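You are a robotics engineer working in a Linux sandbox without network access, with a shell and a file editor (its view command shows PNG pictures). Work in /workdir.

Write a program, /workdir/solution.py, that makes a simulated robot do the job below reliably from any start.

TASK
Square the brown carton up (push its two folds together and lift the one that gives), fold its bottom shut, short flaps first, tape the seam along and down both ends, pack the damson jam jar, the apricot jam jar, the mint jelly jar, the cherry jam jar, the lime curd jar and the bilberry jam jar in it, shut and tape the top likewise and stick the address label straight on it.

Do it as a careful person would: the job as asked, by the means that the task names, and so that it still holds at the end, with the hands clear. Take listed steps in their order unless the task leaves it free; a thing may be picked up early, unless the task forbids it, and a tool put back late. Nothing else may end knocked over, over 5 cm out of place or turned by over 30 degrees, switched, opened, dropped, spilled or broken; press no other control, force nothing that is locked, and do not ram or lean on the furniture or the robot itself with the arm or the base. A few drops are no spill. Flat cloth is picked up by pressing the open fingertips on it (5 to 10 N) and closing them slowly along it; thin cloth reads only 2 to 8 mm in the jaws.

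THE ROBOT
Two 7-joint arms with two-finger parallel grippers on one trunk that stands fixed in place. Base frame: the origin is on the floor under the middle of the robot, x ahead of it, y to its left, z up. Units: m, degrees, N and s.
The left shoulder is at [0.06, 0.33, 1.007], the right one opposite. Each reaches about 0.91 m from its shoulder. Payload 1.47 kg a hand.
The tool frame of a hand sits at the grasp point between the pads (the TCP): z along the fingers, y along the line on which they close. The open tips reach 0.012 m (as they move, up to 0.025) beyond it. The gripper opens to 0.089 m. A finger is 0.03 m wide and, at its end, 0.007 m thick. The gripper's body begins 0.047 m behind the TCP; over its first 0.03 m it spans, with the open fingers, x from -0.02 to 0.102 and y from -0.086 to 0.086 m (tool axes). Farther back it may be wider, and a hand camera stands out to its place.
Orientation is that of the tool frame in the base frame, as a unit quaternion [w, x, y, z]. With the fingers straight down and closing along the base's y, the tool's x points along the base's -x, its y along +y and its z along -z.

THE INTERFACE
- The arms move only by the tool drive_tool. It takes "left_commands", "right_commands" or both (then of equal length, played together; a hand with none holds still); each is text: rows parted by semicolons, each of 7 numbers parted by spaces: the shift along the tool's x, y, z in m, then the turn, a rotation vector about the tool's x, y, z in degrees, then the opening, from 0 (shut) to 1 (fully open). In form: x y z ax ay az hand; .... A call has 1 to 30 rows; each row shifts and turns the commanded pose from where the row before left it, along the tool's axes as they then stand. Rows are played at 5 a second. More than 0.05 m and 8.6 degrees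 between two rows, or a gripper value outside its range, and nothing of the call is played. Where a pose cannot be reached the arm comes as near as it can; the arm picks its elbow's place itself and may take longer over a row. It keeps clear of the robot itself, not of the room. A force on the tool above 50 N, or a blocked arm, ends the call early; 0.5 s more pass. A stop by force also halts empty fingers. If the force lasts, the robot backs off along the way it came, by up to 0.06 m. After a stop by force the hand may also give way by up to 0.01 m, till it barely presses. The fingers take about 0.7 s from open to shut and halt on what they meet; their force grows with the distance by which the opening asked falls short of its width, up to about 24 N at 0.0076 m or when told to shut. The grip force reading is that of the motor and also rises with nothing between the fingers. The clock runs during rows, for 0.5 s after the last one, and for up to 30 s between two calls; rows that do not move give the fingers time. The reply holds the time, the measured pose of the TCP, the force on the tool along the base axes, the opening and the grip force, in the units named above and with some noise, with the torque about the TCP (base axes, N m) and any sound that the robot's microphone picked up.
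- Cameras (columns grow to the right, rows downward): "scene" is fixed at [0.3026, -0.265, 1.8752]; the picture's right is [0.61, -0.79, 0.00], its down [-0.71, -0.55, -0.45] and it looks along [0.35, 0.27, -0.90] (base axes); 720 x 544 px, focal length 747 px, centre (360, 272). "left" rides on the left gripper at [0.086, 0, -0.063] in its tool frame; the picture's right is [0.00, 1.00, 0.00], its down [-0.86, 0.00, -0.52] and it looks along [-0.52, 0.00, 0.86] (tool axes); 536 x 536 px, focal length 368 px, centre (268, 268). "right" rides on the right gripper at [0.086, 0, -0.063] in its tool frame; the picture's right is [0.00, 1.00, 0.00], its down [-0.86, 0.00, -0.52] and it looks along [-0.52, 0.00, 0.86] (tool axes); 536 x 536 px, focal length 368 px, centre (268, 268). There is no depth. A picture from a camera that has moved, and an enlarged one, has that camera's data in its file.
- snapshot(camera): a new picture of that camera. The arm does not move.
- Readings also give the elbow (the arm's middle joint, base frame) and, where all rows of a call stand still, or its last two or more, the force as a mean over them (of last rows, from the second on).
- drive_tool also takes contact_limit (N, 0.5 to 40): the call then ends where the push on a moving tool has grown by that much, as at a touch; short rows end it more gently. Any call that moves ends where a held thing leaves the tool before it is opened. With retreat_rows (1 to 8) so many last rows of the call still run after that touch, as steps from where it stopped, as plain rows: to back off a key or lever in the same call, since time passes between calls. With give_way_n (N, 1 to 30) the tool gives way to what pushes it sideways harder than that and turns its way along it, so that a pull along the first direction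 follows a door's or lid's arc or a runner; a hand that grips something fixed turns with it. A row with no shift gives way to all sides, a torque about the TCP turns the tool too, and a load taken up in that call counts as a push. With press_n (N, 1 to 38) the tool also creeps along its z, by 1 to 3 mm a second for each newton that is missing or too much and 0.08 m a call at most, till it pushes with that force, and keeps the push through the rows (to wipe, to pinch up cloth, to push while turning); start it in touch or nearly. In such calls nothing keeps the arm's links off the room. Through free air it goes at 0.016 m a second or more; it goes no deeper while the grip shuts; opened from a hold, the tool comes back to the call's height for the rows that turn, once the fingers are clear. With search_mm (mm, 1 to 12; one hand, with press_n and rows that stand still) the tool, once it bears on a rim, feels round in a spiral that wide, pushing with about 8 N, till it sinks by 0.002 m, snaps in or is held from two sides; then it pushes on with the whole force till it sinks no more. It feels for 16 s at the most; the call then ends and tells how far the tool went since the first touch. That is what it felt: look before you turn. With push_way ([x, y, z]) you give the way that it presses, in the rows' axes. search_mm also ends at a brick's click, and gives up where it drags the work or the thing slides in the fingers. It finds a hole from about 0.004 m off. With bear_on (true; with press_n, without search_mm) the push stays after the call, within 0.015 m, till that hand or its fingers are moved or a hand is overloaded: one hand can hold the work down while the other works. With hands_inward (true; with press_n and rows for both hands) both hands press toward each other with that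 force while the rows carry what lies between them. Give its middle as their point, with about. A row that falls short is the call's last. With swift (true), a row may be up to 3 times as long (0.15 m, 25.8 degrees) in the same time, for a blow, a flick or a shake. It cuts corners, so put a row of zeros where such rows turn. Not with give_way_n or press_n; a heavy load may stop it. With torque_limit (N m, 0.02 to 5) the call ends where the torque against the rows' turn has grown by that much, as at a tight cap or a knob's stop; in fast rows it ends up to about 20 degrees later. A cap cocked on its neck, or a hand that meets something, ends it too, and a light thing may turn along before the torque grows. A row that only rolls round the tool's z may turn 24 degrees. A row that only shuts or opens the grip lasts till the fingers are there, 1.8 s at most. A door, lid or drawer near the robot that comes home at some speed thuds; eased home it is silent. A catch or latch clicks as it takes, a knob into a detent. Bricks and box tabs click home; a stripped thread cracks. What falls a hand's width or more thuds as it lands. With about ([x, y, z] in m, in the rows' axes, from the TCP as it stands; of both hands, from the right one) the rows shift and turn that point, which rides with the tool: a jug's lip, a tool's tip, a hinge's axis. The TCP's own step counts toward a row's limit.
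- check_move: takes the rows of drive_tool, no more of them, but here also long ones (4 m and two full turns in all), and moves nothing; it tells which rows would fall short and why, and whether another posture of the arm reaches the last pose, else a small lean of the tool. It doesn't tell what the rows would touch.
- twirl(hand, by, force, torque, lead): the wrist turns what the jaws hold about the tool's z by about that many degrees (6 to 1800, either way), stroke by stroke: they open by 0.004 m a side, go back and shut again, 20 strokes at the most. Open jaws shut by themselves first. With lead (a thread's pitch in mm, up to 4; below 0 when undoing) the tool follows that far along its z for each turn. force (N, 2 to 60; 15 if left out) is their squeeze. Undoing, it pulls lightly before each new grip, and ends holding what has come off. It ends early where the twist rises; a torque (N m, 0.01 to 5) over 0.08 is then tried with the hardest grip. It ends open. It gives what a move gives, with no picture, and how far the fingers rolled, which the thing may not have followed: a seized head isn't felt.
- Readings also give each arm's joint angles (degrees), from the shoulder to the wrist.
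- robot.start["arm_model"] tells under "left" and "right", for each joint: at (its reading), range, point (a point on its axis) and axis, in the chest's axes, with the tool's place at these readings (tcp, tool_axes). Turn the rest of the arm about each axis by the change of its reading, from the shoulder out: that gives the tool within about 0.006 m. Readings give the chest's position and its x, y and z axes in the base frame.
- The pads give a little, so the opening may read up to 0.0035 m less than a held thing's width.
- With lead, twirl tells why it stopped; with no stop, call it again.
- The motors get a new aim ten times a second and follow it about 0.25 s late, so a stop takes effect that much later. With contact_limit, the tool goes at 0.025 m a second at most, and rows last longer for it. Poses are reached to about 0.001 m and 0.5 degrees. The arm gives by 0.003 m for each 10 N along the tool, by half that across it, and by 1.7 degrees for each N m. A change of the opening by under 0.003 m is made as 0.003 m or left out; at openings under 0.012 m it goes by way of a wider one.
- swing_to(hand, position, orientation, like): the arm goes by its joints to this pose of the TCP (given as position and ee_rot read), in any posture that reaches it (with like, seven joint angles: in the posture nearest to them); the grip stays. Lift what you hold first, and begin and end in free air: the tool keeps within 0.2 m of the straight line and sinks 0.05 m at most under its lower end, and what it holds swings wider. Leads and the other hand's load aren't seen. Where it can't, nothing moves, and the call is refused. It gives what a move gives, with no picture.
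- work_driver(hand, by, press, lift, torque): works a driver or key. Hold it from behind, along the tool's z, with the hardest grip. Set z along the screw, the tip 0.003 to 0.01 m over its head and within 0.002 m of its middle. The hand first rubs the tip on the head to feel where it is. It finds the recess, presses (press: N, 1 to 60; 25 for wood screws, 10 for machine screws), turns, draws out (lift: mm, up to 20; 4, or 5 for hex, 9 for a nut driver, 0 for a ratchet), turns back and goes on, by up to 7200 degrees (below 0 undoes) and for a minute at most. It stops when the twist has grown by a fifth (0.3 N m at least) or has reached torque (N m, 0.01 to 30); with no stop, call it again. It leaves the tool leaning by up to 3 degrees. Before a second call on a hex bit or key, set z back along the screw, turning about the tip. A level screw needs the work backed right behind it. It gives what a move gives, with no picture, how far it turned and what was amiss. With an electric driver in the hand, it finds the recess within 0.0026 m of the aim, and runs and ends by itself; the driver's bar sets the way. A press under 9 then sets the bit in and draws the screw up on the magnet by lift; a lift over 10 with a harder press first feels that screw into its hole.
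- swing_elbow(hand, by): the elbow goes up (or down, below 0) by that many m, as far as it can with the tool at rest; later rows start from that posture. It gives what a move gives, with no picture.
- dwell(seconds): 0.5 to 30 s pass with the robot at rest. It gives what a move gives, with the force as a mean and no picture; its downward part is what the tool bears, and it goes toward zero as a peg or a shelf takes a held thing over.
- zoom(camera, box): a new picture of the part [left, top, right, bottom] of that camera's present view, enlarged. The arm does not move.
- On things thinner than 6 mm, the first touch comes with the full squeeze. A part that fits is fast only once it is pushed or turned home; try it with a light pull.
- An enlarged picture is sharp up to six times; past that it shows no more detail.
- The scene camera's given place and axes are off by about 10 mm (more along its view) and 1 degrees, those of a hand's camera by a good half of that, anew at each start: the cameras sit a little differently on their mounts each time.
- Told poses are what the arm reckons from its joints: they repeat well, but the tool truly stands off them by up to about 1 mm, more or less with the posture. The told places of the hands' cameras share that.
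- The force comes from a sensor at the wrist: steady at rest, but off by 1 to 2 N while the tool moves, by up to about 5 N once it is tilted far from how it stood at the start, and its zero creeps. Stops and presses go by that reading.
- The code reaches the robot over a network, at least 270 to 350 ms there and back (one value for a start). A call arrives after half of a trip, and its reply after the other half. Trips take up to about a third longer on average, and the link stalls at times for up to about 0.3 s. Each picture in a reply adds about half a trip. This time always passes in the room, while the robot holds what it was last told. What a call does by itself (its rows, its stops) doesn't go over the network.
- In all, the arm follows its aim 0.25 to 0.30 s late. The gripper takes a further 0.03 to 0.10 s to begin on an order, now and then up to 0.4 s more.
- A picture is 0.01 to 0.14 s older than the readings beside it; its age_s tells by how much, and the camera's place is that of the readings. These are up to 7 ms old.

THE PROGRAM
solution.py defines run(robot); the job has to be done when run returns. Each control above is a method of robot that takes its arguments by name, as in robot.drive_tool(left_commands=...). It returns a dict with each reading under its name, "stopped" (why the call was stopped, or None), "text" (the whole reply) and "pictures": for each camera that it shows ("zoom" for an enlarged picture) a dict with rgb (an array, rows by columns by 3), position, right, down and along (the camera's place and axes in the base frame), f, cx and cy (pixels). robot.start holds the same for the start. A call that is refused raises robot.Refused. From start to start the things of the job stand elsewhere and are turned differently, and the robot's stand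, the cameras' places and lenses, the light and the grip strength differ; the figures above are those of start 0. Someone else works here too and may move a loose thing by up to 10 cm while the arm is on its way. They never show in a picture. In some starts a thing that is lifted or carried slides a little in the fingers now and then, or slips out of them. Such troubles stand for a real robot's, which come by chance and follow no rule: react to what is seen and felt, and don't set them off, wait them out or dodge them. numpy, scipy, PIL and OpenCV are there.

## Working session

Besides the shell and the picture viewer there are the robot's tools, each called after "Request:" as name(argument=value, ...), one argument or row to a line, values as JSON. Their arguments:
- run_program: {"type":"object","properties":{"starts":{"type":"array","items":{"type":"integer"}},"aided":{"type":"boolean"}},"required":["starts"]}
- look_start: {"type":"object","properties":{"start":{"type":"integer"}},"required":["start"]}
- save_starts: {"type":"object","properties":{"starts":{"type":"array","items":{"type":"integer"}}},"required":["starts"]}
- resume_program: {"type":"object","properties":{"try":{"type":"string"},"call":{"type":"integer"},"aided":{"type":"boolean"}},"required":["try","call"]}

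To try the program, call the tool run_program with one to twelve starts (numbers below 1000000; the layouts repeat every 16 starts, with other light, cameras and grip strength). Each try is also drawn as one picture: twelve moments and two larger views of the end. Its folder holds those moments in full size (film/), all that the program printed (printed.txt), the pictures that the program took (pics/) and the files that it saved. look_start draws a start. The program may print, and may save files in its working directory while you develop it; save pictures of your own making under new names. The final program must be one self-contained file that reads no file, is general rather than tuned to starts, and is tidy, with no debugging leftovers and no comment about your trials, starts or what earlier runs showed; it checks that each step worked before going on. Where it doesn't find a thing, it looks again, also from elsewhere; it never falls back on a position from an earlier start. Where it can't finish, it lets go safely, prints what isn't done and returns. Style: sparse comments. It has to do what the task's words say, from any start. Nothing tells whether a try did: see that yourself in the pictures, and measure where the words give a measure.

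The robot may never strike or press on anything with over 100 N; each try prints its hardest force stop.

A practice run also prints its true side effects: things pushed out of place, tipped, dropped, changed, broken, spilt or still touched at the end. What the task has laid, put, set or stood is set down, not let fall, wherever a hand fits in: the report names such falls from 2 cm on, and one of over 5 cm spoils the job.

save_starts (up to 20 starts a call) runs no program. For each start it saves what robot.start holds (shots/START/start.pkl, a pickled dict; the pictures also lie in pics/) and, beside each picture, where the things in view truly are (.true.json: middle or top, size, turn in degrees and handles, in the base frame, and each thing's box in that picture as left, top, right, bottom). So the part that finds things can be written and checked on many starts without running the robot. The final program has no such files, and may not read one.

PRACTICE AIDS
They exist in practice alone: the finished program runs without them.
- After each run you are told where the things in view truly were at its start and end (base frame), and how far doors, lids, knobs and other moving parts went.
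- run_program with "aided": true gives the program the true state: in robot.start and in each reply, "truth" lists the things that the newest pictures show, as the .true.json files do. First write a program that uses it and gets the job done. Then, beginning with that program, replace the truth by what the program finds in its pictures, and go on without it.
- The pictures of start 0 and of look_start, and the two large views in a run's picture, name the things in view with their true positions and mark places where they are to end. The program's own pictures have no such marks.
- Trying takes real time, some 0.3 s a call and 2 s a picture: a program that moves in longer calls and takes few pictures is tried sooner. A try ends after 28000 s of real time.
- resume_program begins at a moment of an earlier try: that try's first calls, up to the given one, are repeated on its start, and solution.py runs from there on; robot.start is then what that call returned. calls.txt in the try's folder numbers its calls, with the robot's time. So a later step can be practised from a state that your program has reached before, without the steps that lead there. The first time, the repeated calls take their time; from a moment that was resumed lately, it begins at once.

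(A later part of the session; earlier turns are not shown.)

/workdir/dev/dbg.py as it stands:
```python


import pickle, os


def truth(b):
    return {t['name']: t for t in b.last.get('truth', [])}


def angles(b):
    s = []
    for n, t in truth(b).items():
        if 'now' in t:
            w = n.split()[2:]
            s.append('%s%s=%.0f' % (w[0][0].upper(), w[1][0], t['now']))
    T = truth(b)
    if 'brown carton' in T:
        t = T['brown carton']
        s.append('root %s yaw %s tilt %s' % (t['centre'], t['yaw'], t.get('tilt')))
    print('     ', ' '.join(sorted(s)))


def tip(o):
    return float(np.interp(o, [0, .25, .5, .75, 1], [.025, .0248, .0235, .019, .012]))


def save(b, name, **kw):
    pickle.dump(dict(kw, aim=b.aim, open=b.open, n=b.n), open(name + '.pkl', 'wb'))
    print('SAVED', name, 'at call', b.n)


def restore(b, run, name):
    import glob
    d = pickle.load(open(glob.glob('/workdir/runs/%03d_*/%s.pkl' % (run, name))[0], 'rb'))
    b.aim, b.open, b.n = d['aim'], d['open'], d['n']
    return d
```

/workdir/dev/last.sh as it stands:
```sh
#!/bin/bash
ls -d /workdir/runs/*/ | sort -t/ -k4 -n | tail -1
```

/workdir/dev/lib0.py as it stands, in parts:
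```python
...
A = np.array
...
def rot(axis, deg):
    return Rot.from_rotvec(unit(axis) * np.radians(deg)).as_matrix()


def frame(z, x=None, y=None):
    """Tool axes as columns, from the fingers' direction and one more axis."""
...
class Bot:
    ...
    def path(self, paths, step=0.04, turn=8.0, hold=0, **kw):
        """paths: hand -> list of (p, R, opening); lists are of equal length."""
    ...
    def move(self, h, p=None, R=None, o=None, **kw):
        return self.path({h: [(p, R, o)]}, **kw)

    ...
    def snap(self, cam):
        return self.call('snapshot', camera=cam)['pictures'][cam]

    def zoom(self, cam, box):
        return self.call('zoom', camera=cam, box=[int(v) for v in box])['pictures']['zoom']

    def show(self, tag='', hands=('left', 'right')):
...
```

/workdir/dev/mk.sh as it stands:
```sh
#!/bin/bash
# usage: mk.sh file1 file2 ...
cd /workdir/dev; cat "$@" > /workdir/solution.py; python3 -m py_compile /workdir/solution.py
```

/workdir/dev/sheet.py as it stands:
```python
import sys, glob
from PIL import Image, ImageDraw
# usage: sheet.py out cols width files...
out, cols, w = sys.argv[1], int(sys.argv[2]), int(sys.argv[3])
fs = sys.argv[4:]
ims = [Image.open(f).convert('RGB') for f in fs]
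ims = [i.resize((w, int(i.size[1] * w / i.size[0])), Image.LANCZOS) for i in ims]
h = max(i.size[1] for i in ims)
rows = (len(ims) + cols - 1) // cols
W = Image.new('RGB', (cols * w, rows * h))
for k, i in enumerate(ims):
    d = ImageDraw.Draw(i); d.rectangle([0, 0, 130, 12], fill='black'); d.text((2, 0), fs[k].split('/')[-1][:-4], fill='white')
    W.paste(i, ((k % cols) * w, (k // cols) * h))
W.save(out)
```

Request:
resume_program(
  try="runs/010_start7",
  call=12,
  aided=true,
)

```text
start 7: the program ran to its end; ended at 55 s after 15 calls; force stops 0; side effects: none; picture: runs/011_start7/film.png
truly, at the start (base frame, m): damson jam jar middle [0.458, 0.333, 0.772], turned 129.0 degrees; brown carton inside top [0.56, 0.085, 0.828], turned -90.0 degrees; apricot jam jar middle [0.779, 0.159, 0.772], turned -10.0 degrees; mint jelly jar middle [0.763, 0.256, 0.772], turned -133.0 degrees; cherry jam jar middle [0.784, -0.215, 0.772], turned -85.0 degrees; lime curd jar middle [0.489, -0.253, 0.772], turned 7.0 degrees; bilberry jam jar middle [0.695, -0.262, 0.772], turned -99.0 degrees; address label middle [0.63, 0.385, 0.816], turned -90.0 degrees; brown carton left bottom flap middle [0.515, 0.12, 0.749], turned to 0.0 degrees (shut 90.0, open 0.0); brown carton back bottom flap middle [0.511, -0.085, 0.752], turned to 0.0 degrees (shut 90.0, open 0.0); brown carton front bottom flap middle [0.511, 0.085, 0.742], turned to 0.0 degrees (shut 90.0, open 0.0); brown carton left wall middle [0.605, 0.12, 0.749], turned to 2.0 degrees (shut 90.0, open 0.0); brown carton back wall middle [0.605, -0.085, 0.752], turned to 178.0 degrees (shut 90.0, open 0.0); label feeder middle [0.656, 0.385, 0.777], turned -90.0 degrees; brown carton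 left top flap middle [0.695, 0.12, 0.749], turned to 0.0 degrees (shut 90.0, open 0.0)
truly, at the end (base frame, m): damson jam jar middle [0.458, 0.333, 0.772], turned 129.0 degrees; brown carton inside top [0.567, -0.003, 0.828], turned -90.0 degrees; apricot jam jar middle [0.779, 0.159, 0.772], turned -10.0 degrees; mint jelly jar middle [0.763, 0.256, 0.772], turned -133.0 degrees; cherry jam jar middle [0.784, -0.215, 0.772], turned -85.0 degrees; lime curd jar middle [0.489, -0.253, 0.772], turned 7.0 degrees; bilberry jam jar middle [0.695, -0.262, 0.772], turned -99.0 degrees; address label middle [0.63, 0.385, 0.816], turned -90.0 degrees; brown carton right wall middle [0.612, -0.127, 0.829], turned to 88.4 degrees (shut 90.0, open 0.0); brown carton right bottom flap middle [0.522, -0.127, 0.828], turned to -0.0 degrees (shut 90.0, open 0.0); brown carton right top flap middle [0.701, -0.126, 0.828], turned to -0.0 degrees (shut 90.0, open 0.0); brown carton back wall middle [0.611, -0.007, 0.915], turned to 91.6 degrees (shut 90.0, open 0.0); brown carton back bottom flap middle [0.517, -0.007, 0.915], turned to 0.0 degrees (shut 90.0, open 0.0); brown carton back top flap middle [0.705, -0.007, 0.915], turned to 0.0 degrees (shut 90.0, open 0.0); label feeder middle [0.656, 0.385, 0.777], turned -90.0 degrees; red tape gun middle [0.629, -0.385, 0.769], turned 0.0 degrees
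truly, parts that move: brown carton left bottom flap turns from 90 (shut) to 0 (open) degrees: 0 at the start, 0 to 0 on the way, 0 at the end; brown carton back bottom flap turns from 90 (shut) to 0 (open) degrees: 0 at the start, 0 to 0 on the way, 0 at the end; brown carton front bottom flap turns from 90 (shut) to 0 (open) degrees: 0 at the start, 0 to 0.1 on the way, 0.1 at the end; brown carton left wall turns from 90 (shut) to 0 (open) degrees: 2 at the start, 2 to 135.1 on the way, 88.4 at the end; brown carton back wall turns from 90 (shut) to 0 (open) degrees: 178 at the start, 45 to 178 on the way, 91.6 at the end; brown carton left top flap turns from 90 (shut) to 0 (open) degrees: 0 at the start, 0 to 0 on the way, 0 at the end; brown carton front top flap turns from 90 (shut) to 0 (open) degrees: 0 at the start, 0 to 0.1 on the way, 0.1 at the end; brown carton back top flap turns from 90 (shut) to 0 (open) degrees: 0 at the start, 0 to 0 on the way, 0 at the end
[14 t=31] 112 | L 0.605 0.229 0.869 e(-0.5 0.2 0.2) F(-0.5 -0.6 0.7) o=43.9 | R 0.605 -0.103 0.913 e(0.2 -0.6 0.4) F(-0.2 1.2 0.6) o=43.9
      Bb=0 Bt=0 Bw=70 Lb=0 Lt=0 Lw=110 Rb=-0 Rt=-0
[16 t=34] 120 | R 0.605 -0.082 0.902 e(-0.1 -0.6 -0.2) F(-0.6 1.4 0.1) o=43.9
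      Bb=0 Bt=0 Bw=63 Fb=0 Ft=0 Lw=117 Rb=-0 Rt=-0
[17 t=36] 130 | R 0.605 -0.058 0.886 e(0.2 -0.8 0.6) F(-0.5 1.4 0.1) o=43.9
      Bb=0 Bt=0 Bw=54 Fb=0 Ft=0 Lw=126 Rb=-0 Rt=-0
[18 t=38] 140 | R 0.606 -0.039 0.870 e(0.6 -2.6 5.2) F(-2.0 -1.6 9.0) o=44.4
      Bb=0 Bt=0 Bw=45 Fb=0 Ft=0 Lw=135 Rb=-0 Rt=-0
[19 t=41] 150 | R 0.606 -0.030 0.867 e(1.0 -10.9 26.9) F(-3.7 -13.6 44.1) o=46.4
      Bb=0 Bt=0 Bw=45 Fb=0 Ft=0 Lw=135 Rb=-0 Rt=-0
SAVED p150 at call 19
[20 t=42] 140 | R 0.605 -0.037 0.864 e(0.0 0.0 0.0) F(-0.3 1.6 -0.1) o=44.9 STOP stopped in row 4 (right hand): the held thing left the tool; the commanded pose is now the measured one
      Bb=0 Bt=0 Bw=47 Fb=0 Ft=0 Lw=133 Rb=-0 Rt=-0
[21 t=44] 130 | R 0.605 -0.057 0.889 e(0.3 -0.2 0.5) F(-0.4 1.8 -0.1) o=44.9
      Bb=0 Bt=0 Bw=58 Fb=0 Ft=0 Lw=122 Rb=-0 Rt=-0
[22 t=46] 120 | R 0.605 -0.082 0.908 e(0.0 -0.4 0.2) F(-0.2 1.4 -0.2) o=44.9
      Bb=0 Bt=0 Bw=69 Fb=0 Ft=0 Lw=111 Rb=-0 Rt=-0
[23 t=48] 110 | R 0.605 -0.108 0.923 e(-0.4 -0.0 0.2) F(-0.3 1.7 -0.3) o=44.9
      Bb=0 Bt=0 Bw=80 Fb=0 Ft=0 Rb=-0 Rt=-0
[24 t=50] 100 | R 0.605 -0.137 0.933 e(0.1 0.1 -0.2) F(-0.5 1.9 -0.7) o=44.9
      Bb=0 Bt=0 Bw=91 Fb=0 Ft=0 Rb=-0 Rt=-0
[25 t=51] 90 | R 0.605 -0.166 0.938 e(-0.2 0.2 0.1) F(-0.3 1.9 -0.9) o=44.9
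      Bb=0 Bt=0 Bw=92 Fb=0 Lw=88 Rb=-0 Rt=-0
[26 t=53] 80 | R 0.605 -0.195 0.939 e(-0.3 0.7 0.7) F(-0.3 1.9 -0.7) o=44.9
      Bb=0 Bt=0 Bw=92 Lw=88 Rb=-0 Rt=-0
      Bb=0 Bt=0 Bw=92 Lw=88 Rb=-0 Rt=-0
```

Request:
resume_program(
  try="runs/010_start12",
  call=8,
  aided=true,
)

```text
start 12: the program ran to its end; ended at 45 s after 19 calls; force stops 0; side effects: jam carton left is still touched; parcel gun is still touched; picture: runs/012_start12/film.png
truly, at the start (base frame, m): damson jam jar middle [0.608, 0.275, 0.772], turned -130.0 degrees; brown carton inside top [0.621, 0.073, 0.828], turned -89.0 degrees; apricot jam jar middle [0.443, 0.223, 0.772], turned 60.0 degrees; mint jelly jar middle [0.73, 0.318, 0.772], turned -174.0 degrees; cherry jam jar middle [0.529, -0.245, 0.772], turned 107.0 degrees; lime curd jar middle [0.609, -0.259, 0.772], turned -66.0 degrees; bilberry jam jar middle [0.759, -0.239, 0.772], turned 138.0 degrees; address label middle [0.56, 0.422, 0.816], turned -74.0 degrees; brown carton back bottom flap middle [0.573, -0.098, 0.752], turned to 0.0 degrees (shut 90.0, open 0.0); brown carton right bottom flap middle [0.578, -0.133, 0.745], turned to -0.0 degrees (shut 90.0, open 0.0); brown carton back wall middle [0.667, -0.097, 0.752], turned to 178.0 degrees (shut 90.0, open 0.0); brown carton front bottom flap middle [0.571, 0.072, 0.742], turned to 0.0 degrees (shut 90.0, open 0.0); brown carton left bottom flap middle [0.575, 0.107, 0.749], turned to 0.0 degrees (shut 90.0, open 0.0); red tape gun middle [0.628, -0.385, 0.769], turned 0.0 degrees; brown carton back top flap middle [0.761, -0.095, 0.752], turned to 0.0 degrees (shut 90.0, open 0.0); brown carton left wall middle [0.665, 0.108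, 0.749], turned to 2.0 degrees (shut 90.0, open 0.0)
truly, at the end (base frame, m): damson jam jar middle [0.608, 0.275, 0.772], turned -130.0 degrees; mint jelly jar middle [0.73, 0.318, 0.772], turned -174.0 degrees; cherry jam jar middle [0.529, -0.245, 0.772], turned 107.0 degrees; lime curd jar middle [0.609, -0.259, 0.772], turned -66.0 degrees; bilberry jam jar middle [0.759, -0.239, 0.772], turned 138.0 degrees; address label middle [0.56, 0.422, 0.816], turned -74.0 degrees; brown carton front bottom flap middle [0.572, 0.072, 0.742], turned to 0.0 degrees (shut 90.0, open 0.0); brown carton left wall middle [0.666, 0.108, 0.749], turned to 2.0 degrees (shut 90.0, open 0.0); red tape gun middle [0.609, -0.078, 0.925], turned 19.0 degrees; brown carton left bottom flap middle [0.576, 0.107, 0.748], turned to 0.3 degrees (shut 90.0, open 0.0); brown carton front top flap middle [0.76, 0.074, 0.742], turned to 0.0 degrees (shut 90.0, open 0.0); brown carton left top flap middle [0.756, 0.109, 0.749], turned to 0.0 degrees (shut 90.0, open 0.0); brown carton back wall middle [0.668, -0.097, 0.752], turned to 178.0 degrees (shut 90.0, open 0.0); brown carton back bottom flap middle [0.574, -0.098, 0.751], turned to 0.4 degrees (shut 90.0, open 0.0); brown carton back top flap middle [0.762, -0.096, 0.752], turned to 0.0 degrees (shut 90.0, open 0.0); leaflet middle [0.965, -0.035, 0.873], turned -102.0 degrees
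truly, parts that move: brown carton back bottom flap turns from 90 (shut) to 0 (open) degrees: 0 at the start, 0 to 0.4 on the way, 0.4 at the end; brown carton right bottom flap turns from 90 (shut) to 0 (open) degrees: -0 at the start, -0 to -0 on the way, -0 at the end; brown carton back wall turns from 90 (shut) to 0 (open) degrees: 178 at the start, 178 to 178 on the way, 178 at the end; brown carton front bottom flap turns from 90 (shut) to 0 (open) degrees: 0 at the start, 0 to 0 on the way, 0 at the end; brown carton left bottom flap turns from 90 (shut) to 0 (open) degrees: 0 at the start, 0 to 0.3 on the way, 0.3 at the end; brown carton back top flap turns from 90 (shut) to 0 (open) degrees: 0 at the start, 0 to 0 on the way, 0 at the end; brown carton left wall turns from 90 (shut) to 0 (open) degrees: 2 at the start, 2 to 2 on the way, 2 at the end; brown carton front top flap turns from 90 (shut) to 0 (open) degrees: 0 at the start, 0 to 0 on the way, 0 at the end
[10 t=19] work | L 0.353 0.170 1.106 e(-0.1 0.2 0.0) F(0.1 0.1 0.1) o=88.8 | R 0.659 -0.083 1.049 e(-0.4 0.2 0.2) F(0.7 -0.1 -4.4) o=22.1
[-10.8, 35.2, 14.8, 89.9, 83.8, 84.2, 46.0] [-0.1, 0.09, 0.16]
[13 t=28] hold | L 0.630 0.050 0.769 e(0.0 0.0 0.0) F(0.3 0.1 1.1) o=88.8 | R 0.659 -0.083 1.049 e(-0.1 0.0 -0.1) F(1.2 -0.2 -3.8) o=22.1 STOP
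[14 t=29] hold | L 0.631 0.050 0.768 e(0.5 -0.1 3.6) F(-1.8 1.1 6.4) o=89.2 | R 0.659 -0.083 1.049 e(-0.2 0.1 0.1) F(1.3 -0.1 -3.8) o=22.1
{'name': 'red tape gun', 'centre': [0.684, -0.078, 1.006], 'size': [0.307, 0.125, 0.058], 'yaw': 19.0, 'tilt': 93, 'foot_top_z': [0.842, 1.169], 'handles': [[0.651, -0.084, 1.094]]}
SAVED work at call 16
[18 t=34] touch | L 0.631 0.050 0.769 e(0.3 0.0 3.9) F(-0.4 0.3 1.7) o=89.2 | R 0.679 -0.083 0.957 e(0.0 0.0 0.0) F(1.5 0.0 -0.9) o=22.1 STOP
[19 t=35] press | L 0.631 0.050 0.769 e(0.9 -0.1 4.5) F(-0.5 0.1 2.7) o=89.2 | R 0.679 -0.083 0.957 e(0.2 0.3 3.6) F(1.0 -0.4 3.5) o=22.1
[21 t=37] drag | L 0.631 0.050 0.769 e(0.9 -0.1 4.3) F(-0.1 -0.2 2.9) o=88.8 | R 0.654 -0.082 0.957 e(0.1 0.7 3.4) F(2.1 -0.1 4.2) o=22.1
[-0.19, -0.13, 0.19]
[22 t=39] drag | L 0.631 0.050 0.769 e(0.9 -0.1 4.4) F(-0.1 -0.3 3.2) o=88.8 | R 0.630 -0.083 0.956 e(0.5 -0.1 3.3) F(2.0 -0.2 4.6) o=22.1
[-0.21, -0.11, 0.18]
[23 t=41] drag | L 0.631 0.050 0.769 e(0.9 -0.1 4.4) F(-0.1 -0.3 3.2) o=88.8 | R 0.604 -0.082 0.956 e(0.3 0.5 3.3) F(2.0 -0.5 4.9) o=22.1
[-0.24, -0.13, 0.2]
[25 t=44] up | L 0.631 0.050 0.768 e(0.5 0.0 3.8) F(-0.4 0.0 2.1) o=88.8 | R 0.584 -0.083 0.968 e(-0.6 -0.3 0.1) F(1.3 -0.1 -3.9) o=22.1
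[-0.16, 0.07, 0.21]
['damson jam jar', 'brown carton inside', 'mint jelly jar', 'cherry jam jar', 'lime curd jar', 'bilberry jam jar', 'address label', 'brown carton front bottom flap', 'brown carton left wall', 'red tape gun', 'brown carton left bottom flap', 'brown carton front top flap', 'brown carton left top flap', 'brown carton back wall', 'brown carton back bottom flap', 'brown carton back top flap']
SAVED laid at call 27
```

```bash
cd /workdir/runs/012_start12; ls pics/*.png; python3 /workdir/dev/sheet.py /workdir/tmp/a.png 3 536 $(ls pics/*.png | tail -6)
```

```text
pics/011_scene.png
pics/020_left.png
pics/022_scene.png
pics/026_left.png
pics/032_left.png
pics/034_left.png
pics/035_scene.png
```

View /workdir/tmp/a.png

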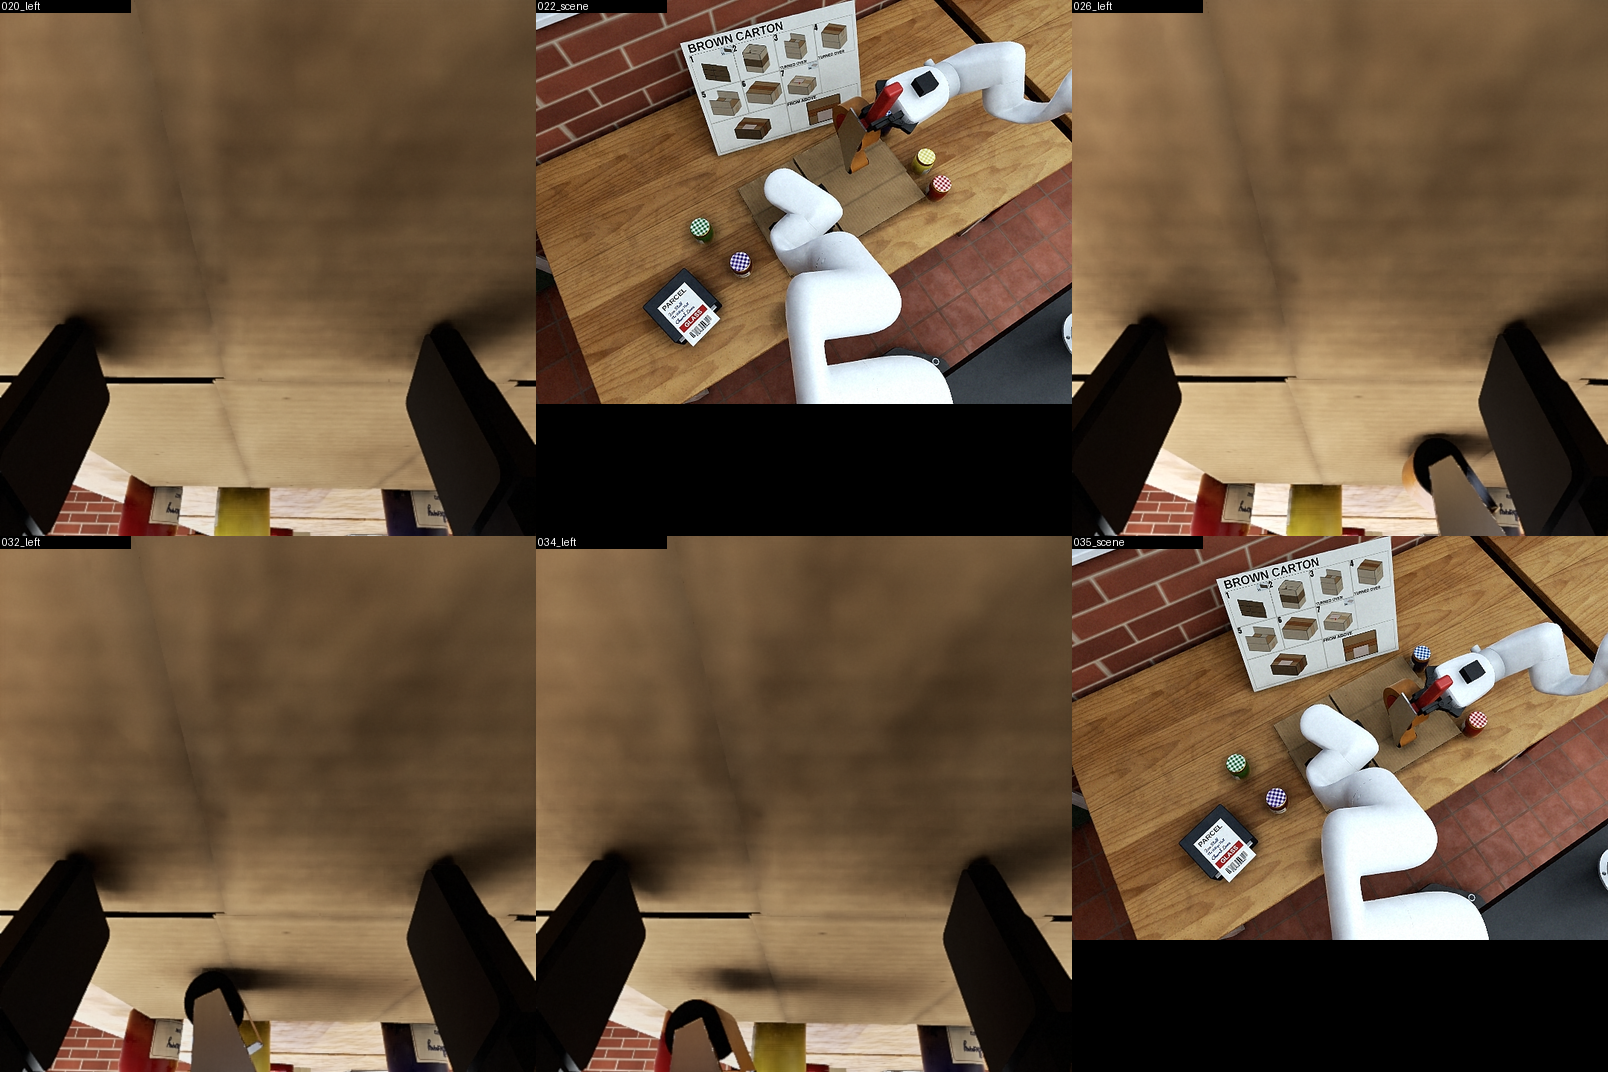

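```bash
cd /workdir/dev; head -3 ../runs/012_start12/calls.txt; tail -2 ../runs/012_start12/calls.txt
cat > e1.py <<'EOF'

def gunpose(roller, th):
    s = -X
    a = -np.sin(np.radians(th))*s - np.cos(np.radians(th))*Z
    c = -np.cross(s, Z)
    return A(roller) - 0.186*a + 0.032*np.cross(c, a) + 0.003 * c, frame(-c, x=a)

def run(robot):
    b = Bot(robot)
    restore(b, 12, 'laid')
    def go(p, th0, th1, **kw):
        b.path({'right': [gunpose(p, t) for t in np.linspace(th0, th1, 2 + int(abs(th1 - th0) / 6))[1:]]}, **kw)
    def look():
        b.zoom('left', [150, 350, 420, 536])
    b.move('right', *gunpose([0.63, -0.08, 0.79], 10))
    go([0.63, -0.08, 0.79], 10, -40, hold=2); b.show('tilt', ['right']); look()
    b.move('right', *gunpose([0.63, -0.08, 0.75], -40), step=0.004, contact_limit=3); b.show('touch', ['right'])
    z = b.aim['right'][0][2] - gunpose([0, 0, 0], -40)[0][2]; print(z)
    b.move('right', *gunpose([0.63, -0.08, z - 0.003], -40), hold=2); b.show('press', ['right']); look()
    for th in (-44, -48, -52):
        go([0.63, -0.08, z - 0.003], th + 4, th, hold=2); b.show(th, ['right']); print(b.last['right_torque'])
    look()
    go([0.63, -0.08, z - 0.003], -52, -20, hold=2); b.show('back', ['right'])
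    b.move('right', *gunpose([0.60, -0.08, z - 0.003], -20), step=0.01, hold=2); b.show('drag', ['right']); look()
    b.move('right', *gunpose([0.58, -0.08, z + 0.01], -20), step=0.01, hold=2); b.show('drag', ['right']); look()
    b.snap('scene')
    save(b, 'laid')
EOF
./mk.sh lib0.py dbg.py e1.py
```

```text
1 3.5 s swing_to
2 5.2 s drive_tool
3 5.5 s snapshot
26 43.9 s snapshot
27 44.5 s snapshot
```

Request:
resume_program(
  try="runs/012_start12",
  call=27,
)

```text
start 12: the program ran to its end; ended at 66 s after 16 calls; force stops 0; side effects: jam carton left is still touched; parcel gun is still touched; picture: runs/013_start12/film.png
truly, at the start (base frame, m): damson jam jar middle [0.608, 0.275, 0.772], turned -130.0 degrees; brown carton inside top [0.621, 0.073, 0.828], turned -89.0 degrees; apricot jam jar middle [0.443, 0.223, 0.772], turned 60.0 degrees; mint jelly jar middle [0.73, 0.318, 0.772], turned -174.0 degrees; cherry jam jar middle [0.529, -0.245, 0.772], turned 107.0 degrees; lime curd jar middle [0.609, -0.259, 0.772], turned -66.0 degrees; bilberry jam jar middle [0.759, -0.239, 0.772], turned 138.0 degrees; address label middle [0.56, 0.422, 0.816], turned -74.0 degrees; brown carton back bottom flap middle [0.573, -0.098, 0.752], turned to 0.0 degrees (shut 90.0, open 0.0); brown carton right bottom flap middle [0.578, -0.133, 0.745], turned to -0.0 degrees (shut 90.0, open 0.0); brown carton back wall middle [0.667, -0.097, 0.752], turned to 178.0 degrees (shut 90.0, open 0.0); brown carton front bottom flap middle [0.571, 0.072, 0.742], turned to 0.0 degrees (shut 90.0, open 0.0); brown carton left bottom flap middle [0.575, 0.107, 0.749], turned to 0.0 degrees (shut 90.0, open 0.0); red tape gun middle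 [0.628, -0.385, 0.769], turned 0.0 degrees; brown carton back top flap middle [0.761, -0.095, 0.752], turned to 0.0 degrees (shut 90.0, open 0.0); brown carton left wall middle [0.665, 0.108, 0.749], turned to 2.0 degrees (shut 90.0, open 0.0)
truly, at the end (base frame, m): damson jam jar middle [0.608, 0.275, 0.772], turned -130.0 degrees; brown carton inside top [0.622, 0.073, 0.828], turned -90.0 degrees; apricot jam jar middle [0.443, 0.223, 0.772], turned 60.0 degrees; mint jelly jar middle [0.73, 0.318, 0.772], turned -174.0 degrees; cherry jam jar middle [0.529, -0.245, 0.772], turned 107.0 degrees; lime curd jar middle [0.609, -0.259, 0.772], turned -66.0 degrees; bilberry jam jar middle [0.759, -0.239, 0.772], turned 138.0 degrees; address label middle [0.56, 0.422, 0.816], turned -74.0 degrees; brown carton front bottom flap middle [0.573, 0.072, 0.742], turned to 0.0 degrees (shut 90.0, open 0.0); brown carton left wall middle [0.666, 0.108, 0.749], turned to 2.0 degrees (shut 90.0, open 0.0); red tape gun middle [0.672, -0.08, 0.887], turned 175.0 degrees; brown carton left bottom flap middle [0.576, 0.108, 0.748], turned to 0.3 degrees (shut 90.0, open 0.0); brown carton front top flap middle [0.76, 0.074, 0.742], turned to 0.0 degrees (shut 90.0, open 0.0); brown carton left top flap middle [0.756, 0.109, 0.749], turned to 0.0 degrees (shut 90.0, open 0.0); brown carton back wall middle [0.668, -0.097, 0.752], turned to 178.0 degrees (shut 90.0, open 0.0); brown carton back bottom flap middle [0.574, -0.097, 0.751], turned to 0.4 degrees (shut 90.0, open 0.0)
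truly, parts that move: brown carton back bottom flap turns from 90 (shut) to 0 (open) degrees: 0 at the start, 0 to 0.4 on the way, 0.4 at the end; brown carton right bottom flap turns from 90 (shut) to 0 (open) degrees: -0 at the start, -0 to -0 on the way, -0 at the end; brown carton back wall turns from 90 (shut) to 0 (open) degrees: 178 at the start, 178 to 178 on the way, 178 at the end; brown carton front bottom flap turns from 90 (shut) to 0 (open) degrees: 0 at the start, 0 to 0 on the way, 0 at the end; brown carton left bottom flap turns from 90 (shut) to 0 (open) degrees: 0 at the start, 0 to 0.3 on the way, 0.3 at the end; brown carton back top flap turns from 90 (shut) to 0 (open) degrees: 0 at the start, 0 to 0.4 on the way, 0.4 at the end; brown carton left wall turns from 90 (shut) to 0 (open) degrees: 2 at the start, 2 to 2 on the way, 2 at the end; brown carton front top flap turns from 90 (shut) to 0 (open) degrees: 0 at the start, 0 to 0.1 on the way, 0 at the end
[29 t=49] tilt | R 0.774 -0.083 0.911 e(-0.3 -0.4 -0.8) F(1.5 -0.4 -3.8) o=22.1
[31 t=52] touch | R 0.774 -0.083 0.889 e(0.0 0.0 0.0) F(1.2 -0.1 -2.5) o=22.1 STOP
0.7672849370898394
[32 t=53] press | R 0.773 -0.084 0.888 e(-0.7 -0.6 2.0) F(1.6 0.1 1.4) o=22.1
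[34 t=55] -44 | R 0.773 -0.084 0.888 e(0.0 0.0 0.0) F(1.7 0.2 2.8) o=22.1 right hand out of reach, approached as far as the arm can: row 1 (row 1: the arm is stretched; short by 0.014 m and 4.0 degrees)
[-0.24, 0.08, 0.18]
[35 t=56] -48 | R 0.774 -0.084 0.888 e(0.0 0.0 0.0) F(1.7 0.5 3.8) o=22.1 right hand out of reach, approached as far as the arm can: row 1 (row 1: the arm is stretched; short by 0.027 m and 7.0 degrees)
[-0.23, 0.1, 0.15]
[36 t=57] -52 | R 0.774 -0.084 0.887 e(0.0 0.0 0.0) F(1.5 0.2 4.6) o=22.1 right hand out of reach, approached as far as the arm can: row 1 (row 1: the arm is stretched; short by 0.019 m and 5.0 degrees)
[-0.26, 0.18, 0.16]
[38 t=59] back | R 0.775 -0.084 0.887 e(0.0 0.0 0.0) F(2.2 0.3 5.4) o=22.1 right hand out of reach, approached as far as the arm can: row 1 (row 1: the arm is stretched; short by 0.021 m and 5.0 degrees)
[39 t=62] drag | R 0.692 -0.083 0.926 e(-1.5 0.0 -2.3) F(1.7 0.1 4.0) o=22.5
[41 t=64] drag | R 0.673 -0.084 0.936 e(-1.0 -1.1 -4.7) F(1.1 -0.2 -4.0) o=22.1
SAVED laid at call 43
```

```bash
cd $(/workdir/dev/last.sh); pwd; python3 /workdir/dev/sheet.py /workdir/tmp/a.png 3 500 $(ls pics/*.png | tail -6)
```

```text
/workdir/runs/013_start12
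```

View /workdir/tmp/a.png

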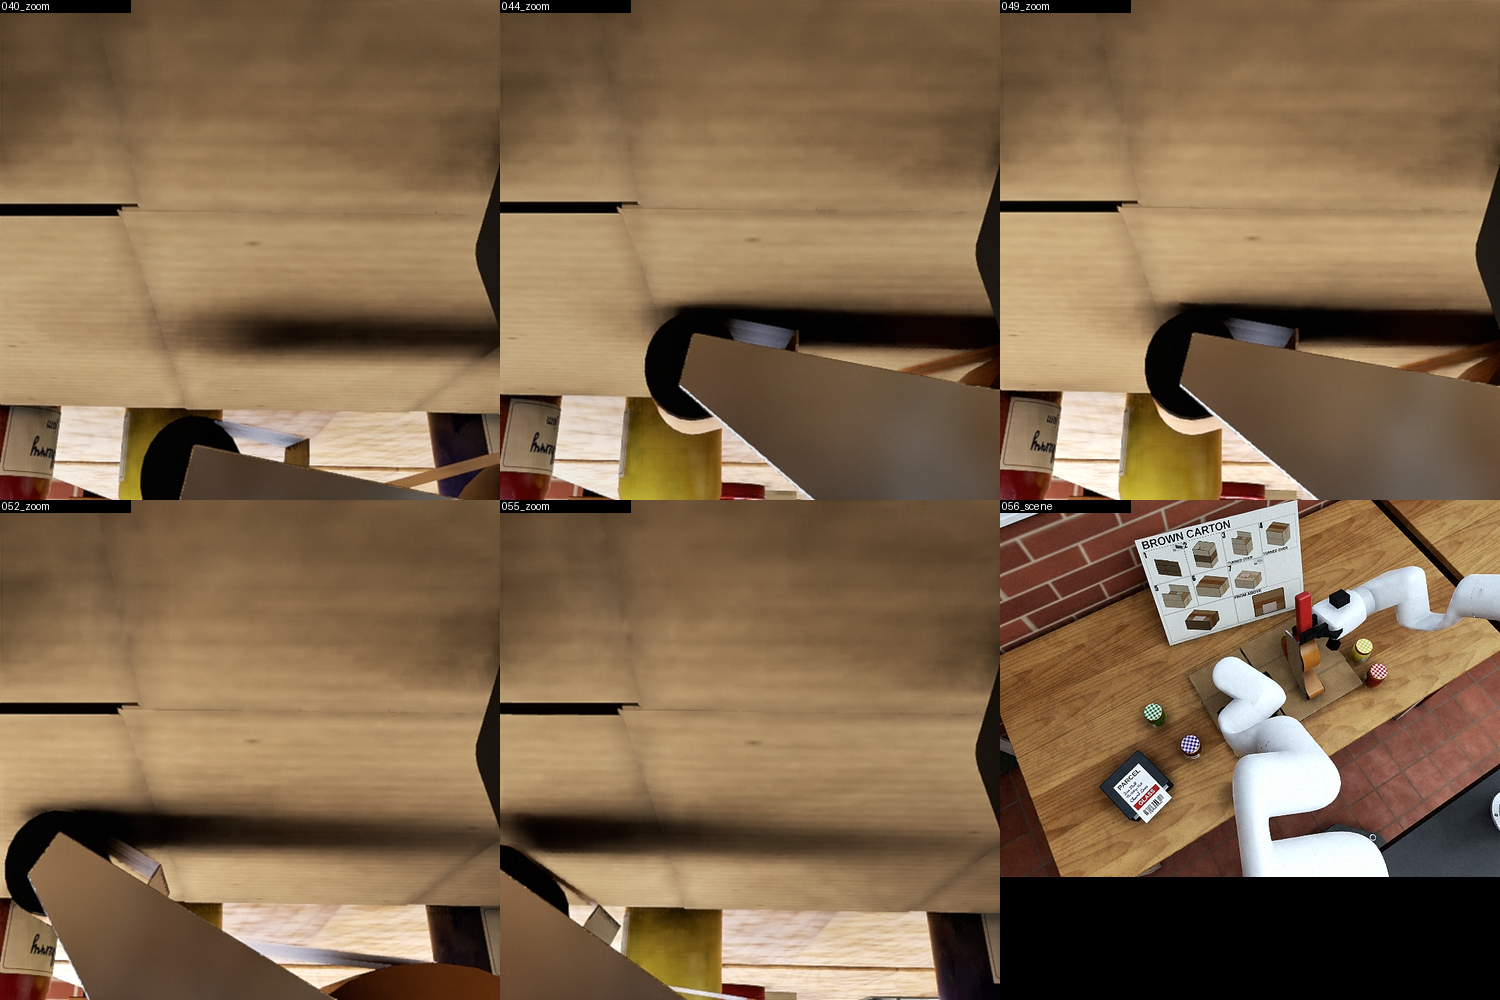

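```bash
cd /workdir/dev; cat > e1.py <<'EOF'

def gunpose(roller, th):
    s = -X
    a = -np.sin(np.radians(th))*s - np.cos(np.radians(th))*Z
    c = -np.cross(s, Z)
    R = frame(-c, x=a)
    R = R @ rot(Y, -2.0)
    return A(roller) - R @ A([0.186, 0.032, 0.003]), R

def run(robot):
    b = Bot(robot)
    restore(b, 12, 'laid')
    def go(p, th0, th1, **kw):
        b.path({'right': [gunpose(p, t) for t in np.linspace(th0, th1, 2 + int(abs(th1 - th0) / 6))[1:]]}, **kw)
    def look():
        b.zoom('left', [40, 350, 310, 536])
    x = 0.585
    b.move('right', *gunpose([x, -0.08, 0.79], 10))
    go([x, -0.08, 0.79], 10, -40, hold=2); b.show('tilt', ['right']); print(b.last['right_torque'])
    b.move('right', *gunpose([x, -0.08, 0.75], -40), step=0.004, contact_limit=3); b.show('touch', ['right'])
    z = b.aim['right'][0][2] - gunpose([0, 0, 0], -40)[0][2]; print(z)
    b.move('right', *gunpose([x, -0.08, z - 0.008], -40), hold=2); b.show('press', ['right']); print(b.last['right_torque']); look()
    for th in (-44, -48, -52):
        go([x, -0.08, z - 0.008], th + 4, th, hold=2); b.show(th, ['right']); print(b.last['right_torque'])
    look()
    go([x, -0.08, z - 0.008], -52, -30, hold=2); b.show('back', ['right']); look()
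    b.move('right', *gunpose([x - .02, -0.08, z - 0.008], -30), step=0.005, hold=2); b.show('drag', ['right']); look()
    b.move('right', *gunpose([x - .03, -0.08, z + 0.01], -30), step=0.01, hold=2); b.show('drag', ['right']); look()
    b.snap('scene')
    save(b, 'laid')
EOF
./mk.sh lib0.py dbg.py e1.py
```

```text
(no output)
```

Request:
resume_program(
  try="runs/012_start12",
  call=27,
)

```text
start 12: the program ran to its end; ended at 67 s after 16 calls; force stops 0; side effects: jam carton left is still touched; parcel gun is still touched; picture: runs/014_start12/film.png
truly, at the start (base frame, m): damson jam jar middle [0.608, 0.275, 0.772], turned -130.0 degrees; brown carton inside top [0.621, 0.073, 0.828], turned -89.0 degrees; apricot jam jar middle [0.443, 0.223, 0.772], turned 60.0 degrees; mint jelly jar middle [0.73, 0.318, 0.772], turned -174.0 degrees; cherry jam jar middle [0.529, -0.245, 0.772], turned 107.0 degrees; lime curd jar middle [0.609, -0.259, 0.772], turned -66.0 degrees; bilberry jam jar middle [0.759, -0.239, 0.772], turned 138.0 degrees; address label middle [0.56, 0.422, 0.816], turned -74.0 degrees; brown carton back bottom flap middle [0.573, -0.098, 0.752], turned to 0.0 degrees (shut 90.0, open 0.0); brown carton right bottom flap middle [0.578, -0.133, 0.745], turned to -0.0 degrees (shut 90.0, open 0.0); brown carton back wall middle [0.667, -0.097, 0.752], turned to 178.0 degrees (shut 90.0, open 0.0); brown carton front bottom flap middle [0.571, 0.072, 0.742], turned to 0.0 degrees (shut 90.0, open 0.0); brown carton left bottom flap middle [0.575, 0.107, 0.749], turned to 0.0 degrees (shut 90.0, open 0.0); red tape gun middle [0.628, -0.385, 0.769], turned 0.0 degrees; brown carton back top flap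 middle [0.761, -0.095, 0.752], turned to 0.0 degrees (shut 90.0, open 0.0); brown carton left wall middle [0.665, 0.108, 0.749], turned to 2.0 degrees (shut 90.0, open 0.0)
truly, at the end (base frame, m): damson jam jar middle [0.608, 0.275, 0.772], turned -130.0 degrees; mint jelly jar middle [0.73, 0.318, 0.772], turned -174.0 degrees; cherry jam jar middle [0.529, -0.245, 0.772], turned 107.0 degrees; lime curd jar middle [0.609, -0.259, 0.772], turned -66.0 degrees; bilberry jam jar middle [0.759, -0.239, 0.772], turned 138.0 degrees; address label middle [0.56, 0.422, 0.816], turned -74.0 degrees; brown carton front bottom flap middle [0.572, 0.072, 0.742], turned to 0.0 degrees (shut 90.0, open 0.0); brown carton left wall middle [0.666, 0.108, 0.749], turned to 2.0 degrees (shut 90.0, open 0.0); red tape gun middle [0.666, -0.085, 0.874], turned 174.0 degrees; brown carton left bottom flap middle [0.576, 0.107, 0.748], turned to 0.3 degrees (shut 90.0, open 0.0); brown carton front top flap middle [0.76, 0.074, 0.742], turned to 0.0 degrees (shut 90.0, open 0.0); brown carton left top flap middle [0.756, 0.109, 0.749], turned to 0.0 degrees (shut 90.0, open 0.0); brown carton back wall middle [0.668, -0.097, 0.752], turned to 178.0 degrees (shut 90.0, open 0.0); brown carton back bottom flap middle [0.574, -0.098, 0.751], turned to 0.4 degrees (shut 90.0, open 0.0); brown carton back top flap middle [0.762, -0.096, 0.752], turned to 0.0 degrees (shut 90.0, open 0.0); leaflet middle [0.965, -0.035, 0.873], turned -102.0 degrees
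truly, parts that move: brown carton back bottom flap turns from 90 (shut) to 0 (open) degrees: 0 at the start, 0 to 0.4 on the way, 0.4 at the end; brown carton right bottom flap turns from 90 (shut) to 0 (open) degrees: -0 at the start, -0 to -0 on the way, -0 at the end; brown carton back wall turns from 90 (shut) to 0 (open) degrees: 178 at the start, 178 to 178 on the way, 178 at the end; brown carton front bottom flap turns from 90 (shut) to 0 (open) degrees: 0 at the start, -0.1 to 0 on the way, 0 at the end; brown carton left bottom flap turns from 90 (shut) to 0 (open) degrees: 0 at the start, 0 to 0.4 on the way, 0.3 at the end; brown carton back top flap turns from 90 (shut) to 0 (open) degrees: 0 at the start, 0 to 0 on the way, 0 at the end; brown carton left wall turns from 90 (shut) to 0 (open) degrees: 2 at the start, 2 to 2 on the way, 2 at the end; brown carton front top flap turns from 90 (shut) to 0 (open) degrees: 0 at the start, 0 to 0 on the way, 0 at the end
[29 t=49] tilt | R 0.728 -0.090 0.911 e(-1.4 -0.1 -0.6) F(1.5 -0.3 -4.0) o=22.1
[-0.18, -0.19, 0.2]
[30 t=51] touch | R 0.729 -0.089 0.889 e(0.0 0.0 0.0) F(1.2 -0.1 -2.7) o=22.1 STOP
0.7674519383516962
[31 t=53] press | R 0.729 -0.089 0.887 e(0.1 0.8 6.2) F(1.7 -0.1 5.2) o=22.1
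[-0.25, 0.21, 0.18]
[33 t=55] -44 | R 0.737 -0.087 0.884 e(-0.1 2.9 13.0) F(1.0 1.0 12.5) o=22.1
[-0.27, 0.38, 0.14]
[34 t=56] -48 | R 0.746 -0.086 0.881 e(1.8 3.4 20.9) F(2.8 1.2 20.8) o=22.1
[-0.31, 0.62, 0.14]
[35 t=58] -52 | R 0.755 -0.086 0.877 e(4.4 3.0 28.8) F(5.3 1.3 28.9) o=22.5
[-0.22, 0.89, 0.13]
[37 t=60] back | R 0.704 -0.089 0.905 e(-1.5 -0.0 1.2) F(0.7 0.1 2.2) o=22.5
[39 t=63] drag | R 0.685 -0.089 0.905 e(-1.0 0.1 1.0) F(1.8 -0.2 3.2) o=22.5
[41 t=66] drag | R 0.674 -0.090 0.922 e(-1.5 -0.3 -0.6) F(1.3 -0.2 -4.1) o=22.1
SAVED laid at call 43
```

```bash
cd $(/workdir/dev/last.sh); pwd; python3 /workdir/dev/sheet.py /workdir/tmp/a.png 3 440 $(ls pics/*.png | tail -6)
```

```text
/workdir/runs/014_start12
```

View /workdir/tmp/a.png

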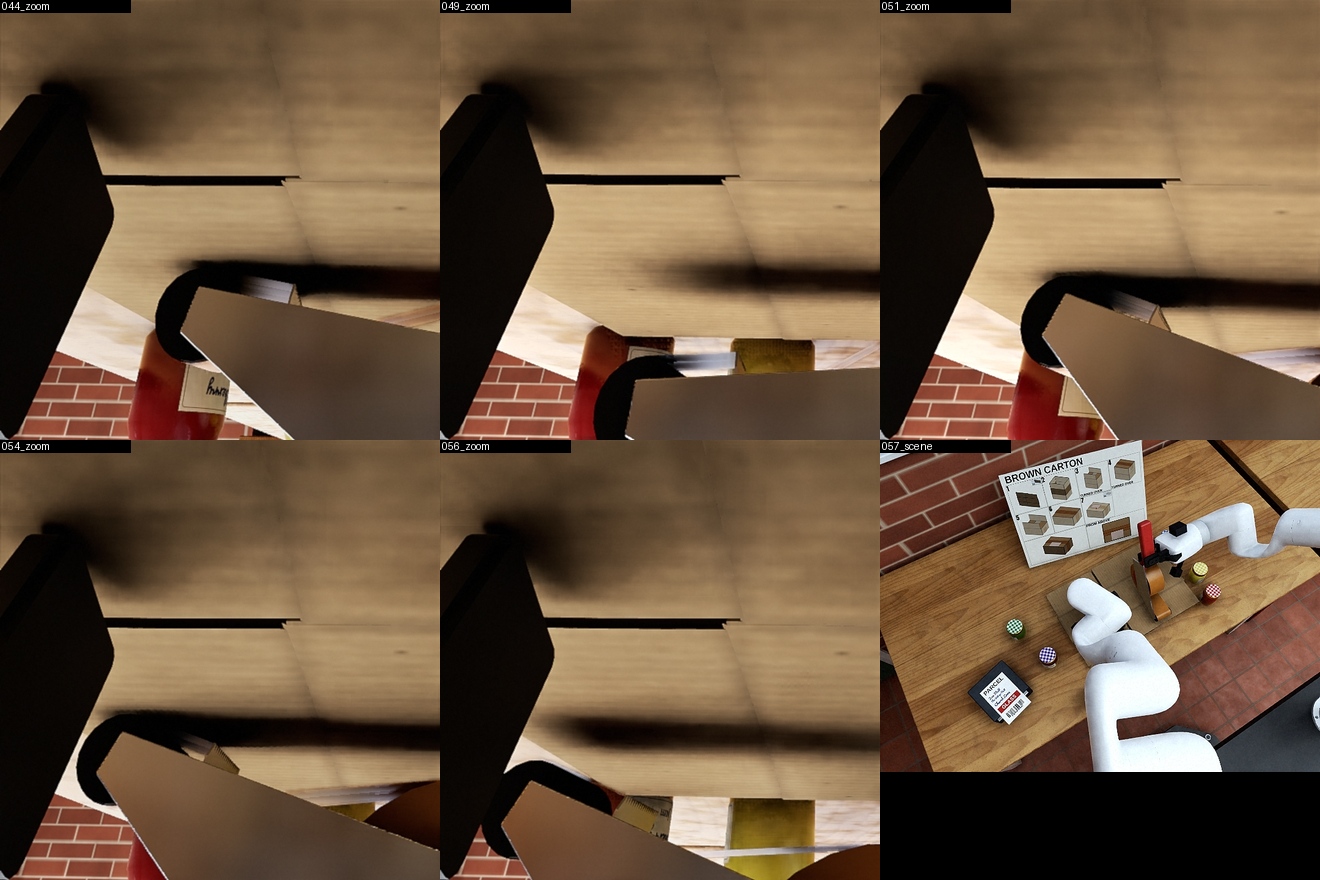

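```bash
cd /workdir/dev
tail -2 ../runs/011_start7/calls.txt; cat > e1.py <<'EOF'

def wallpose(P, n, w, t, o, pen, cam):
    """Fingertips on a wall at P (inward normal n), hand leaning by t toward -w; cam: +1 if the camera is on the -w side."""
    z = n * np.cos(np.radians(t)) + w * np.sin(np.radians(t))
    R = frame(z, x=-w * cam)
    side = np.sign(t) * 0.012
    return P - side * w + n * (pen - 0.004) - R @ A([side * cam, 0, tip(o) - 0.004]), R

def run(robot):
    b = Bot(robot)
    C = A([0.612, -0.006, 0.828]); o = 0.6
    def both(C, Q, t, pen):
        return {h: wallpose(C + Q @ A([0, s * 0.122, 0]), Q @ (-s * Y), Q @ -Z, t, o, pen, 1) + (o,) for h, s in (('left', 1), ('right', -1))}
    def go(L, **kw):
        return b.path({h: [x[h] for x in L] for h in ('left', 'right')}, **kw)
    I = np.eye(3)
    p, R = b.aim['right']
    b.move('right', p + [0, -.05, .05])
    g = both(C + [0, 0, .15], I, 28, -.04)
    b.move('right', g['right'][0], frame(-Z, x=X)); b.show('a')
    go([g]); b.show('b'); print(b.last['left_joint angles'], b.last['right_joint angles'])
    go([both(C, I, 28, -.04)]); b.snap('scene'); angles(b)
    go([both(C, I, 28, .005)], step=0.008, hold=2); b.show('squeeze'); angles(b)
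    go([both(C + [0, 0, .12], I, 15, .005)], step=0.02, hold=2); b.show('lift'); angles(b)
    C2 = A([0.60, 0.0, 0.74 + 0.137])
    go([both(C + [0, 0, .12], rot(Y, a), 15 * (1 - a / 90), .005) for a in np.linspace(0, 90, 16)[1:]], hold=2); b.show('turn'); angles(b); print(b.last['left_joint angles'], b.last['right_joint angles'])
    go([both(C2 + [0, 0, .01], rot(Y, 90), 0, .005)], step=.02)
    go([both(C2, rot(Y, 90), 0, .005)], step=.004, hold=2); b.show('down'); b.snap('scene'); angles(b)
    save(b, 'down')
    go([both(C2, rot(Y, 90), 0, -.04)], step=.008, hold=2); b.show('free'); angles(b)
    b.snap('scene'); angles(b)
    save(b, 'free')
EOF
./mk.sh lib0.py dbg.py e1.py
```

```text
26 52.9 s drive_tool
27 54.7 s drive_tool
```

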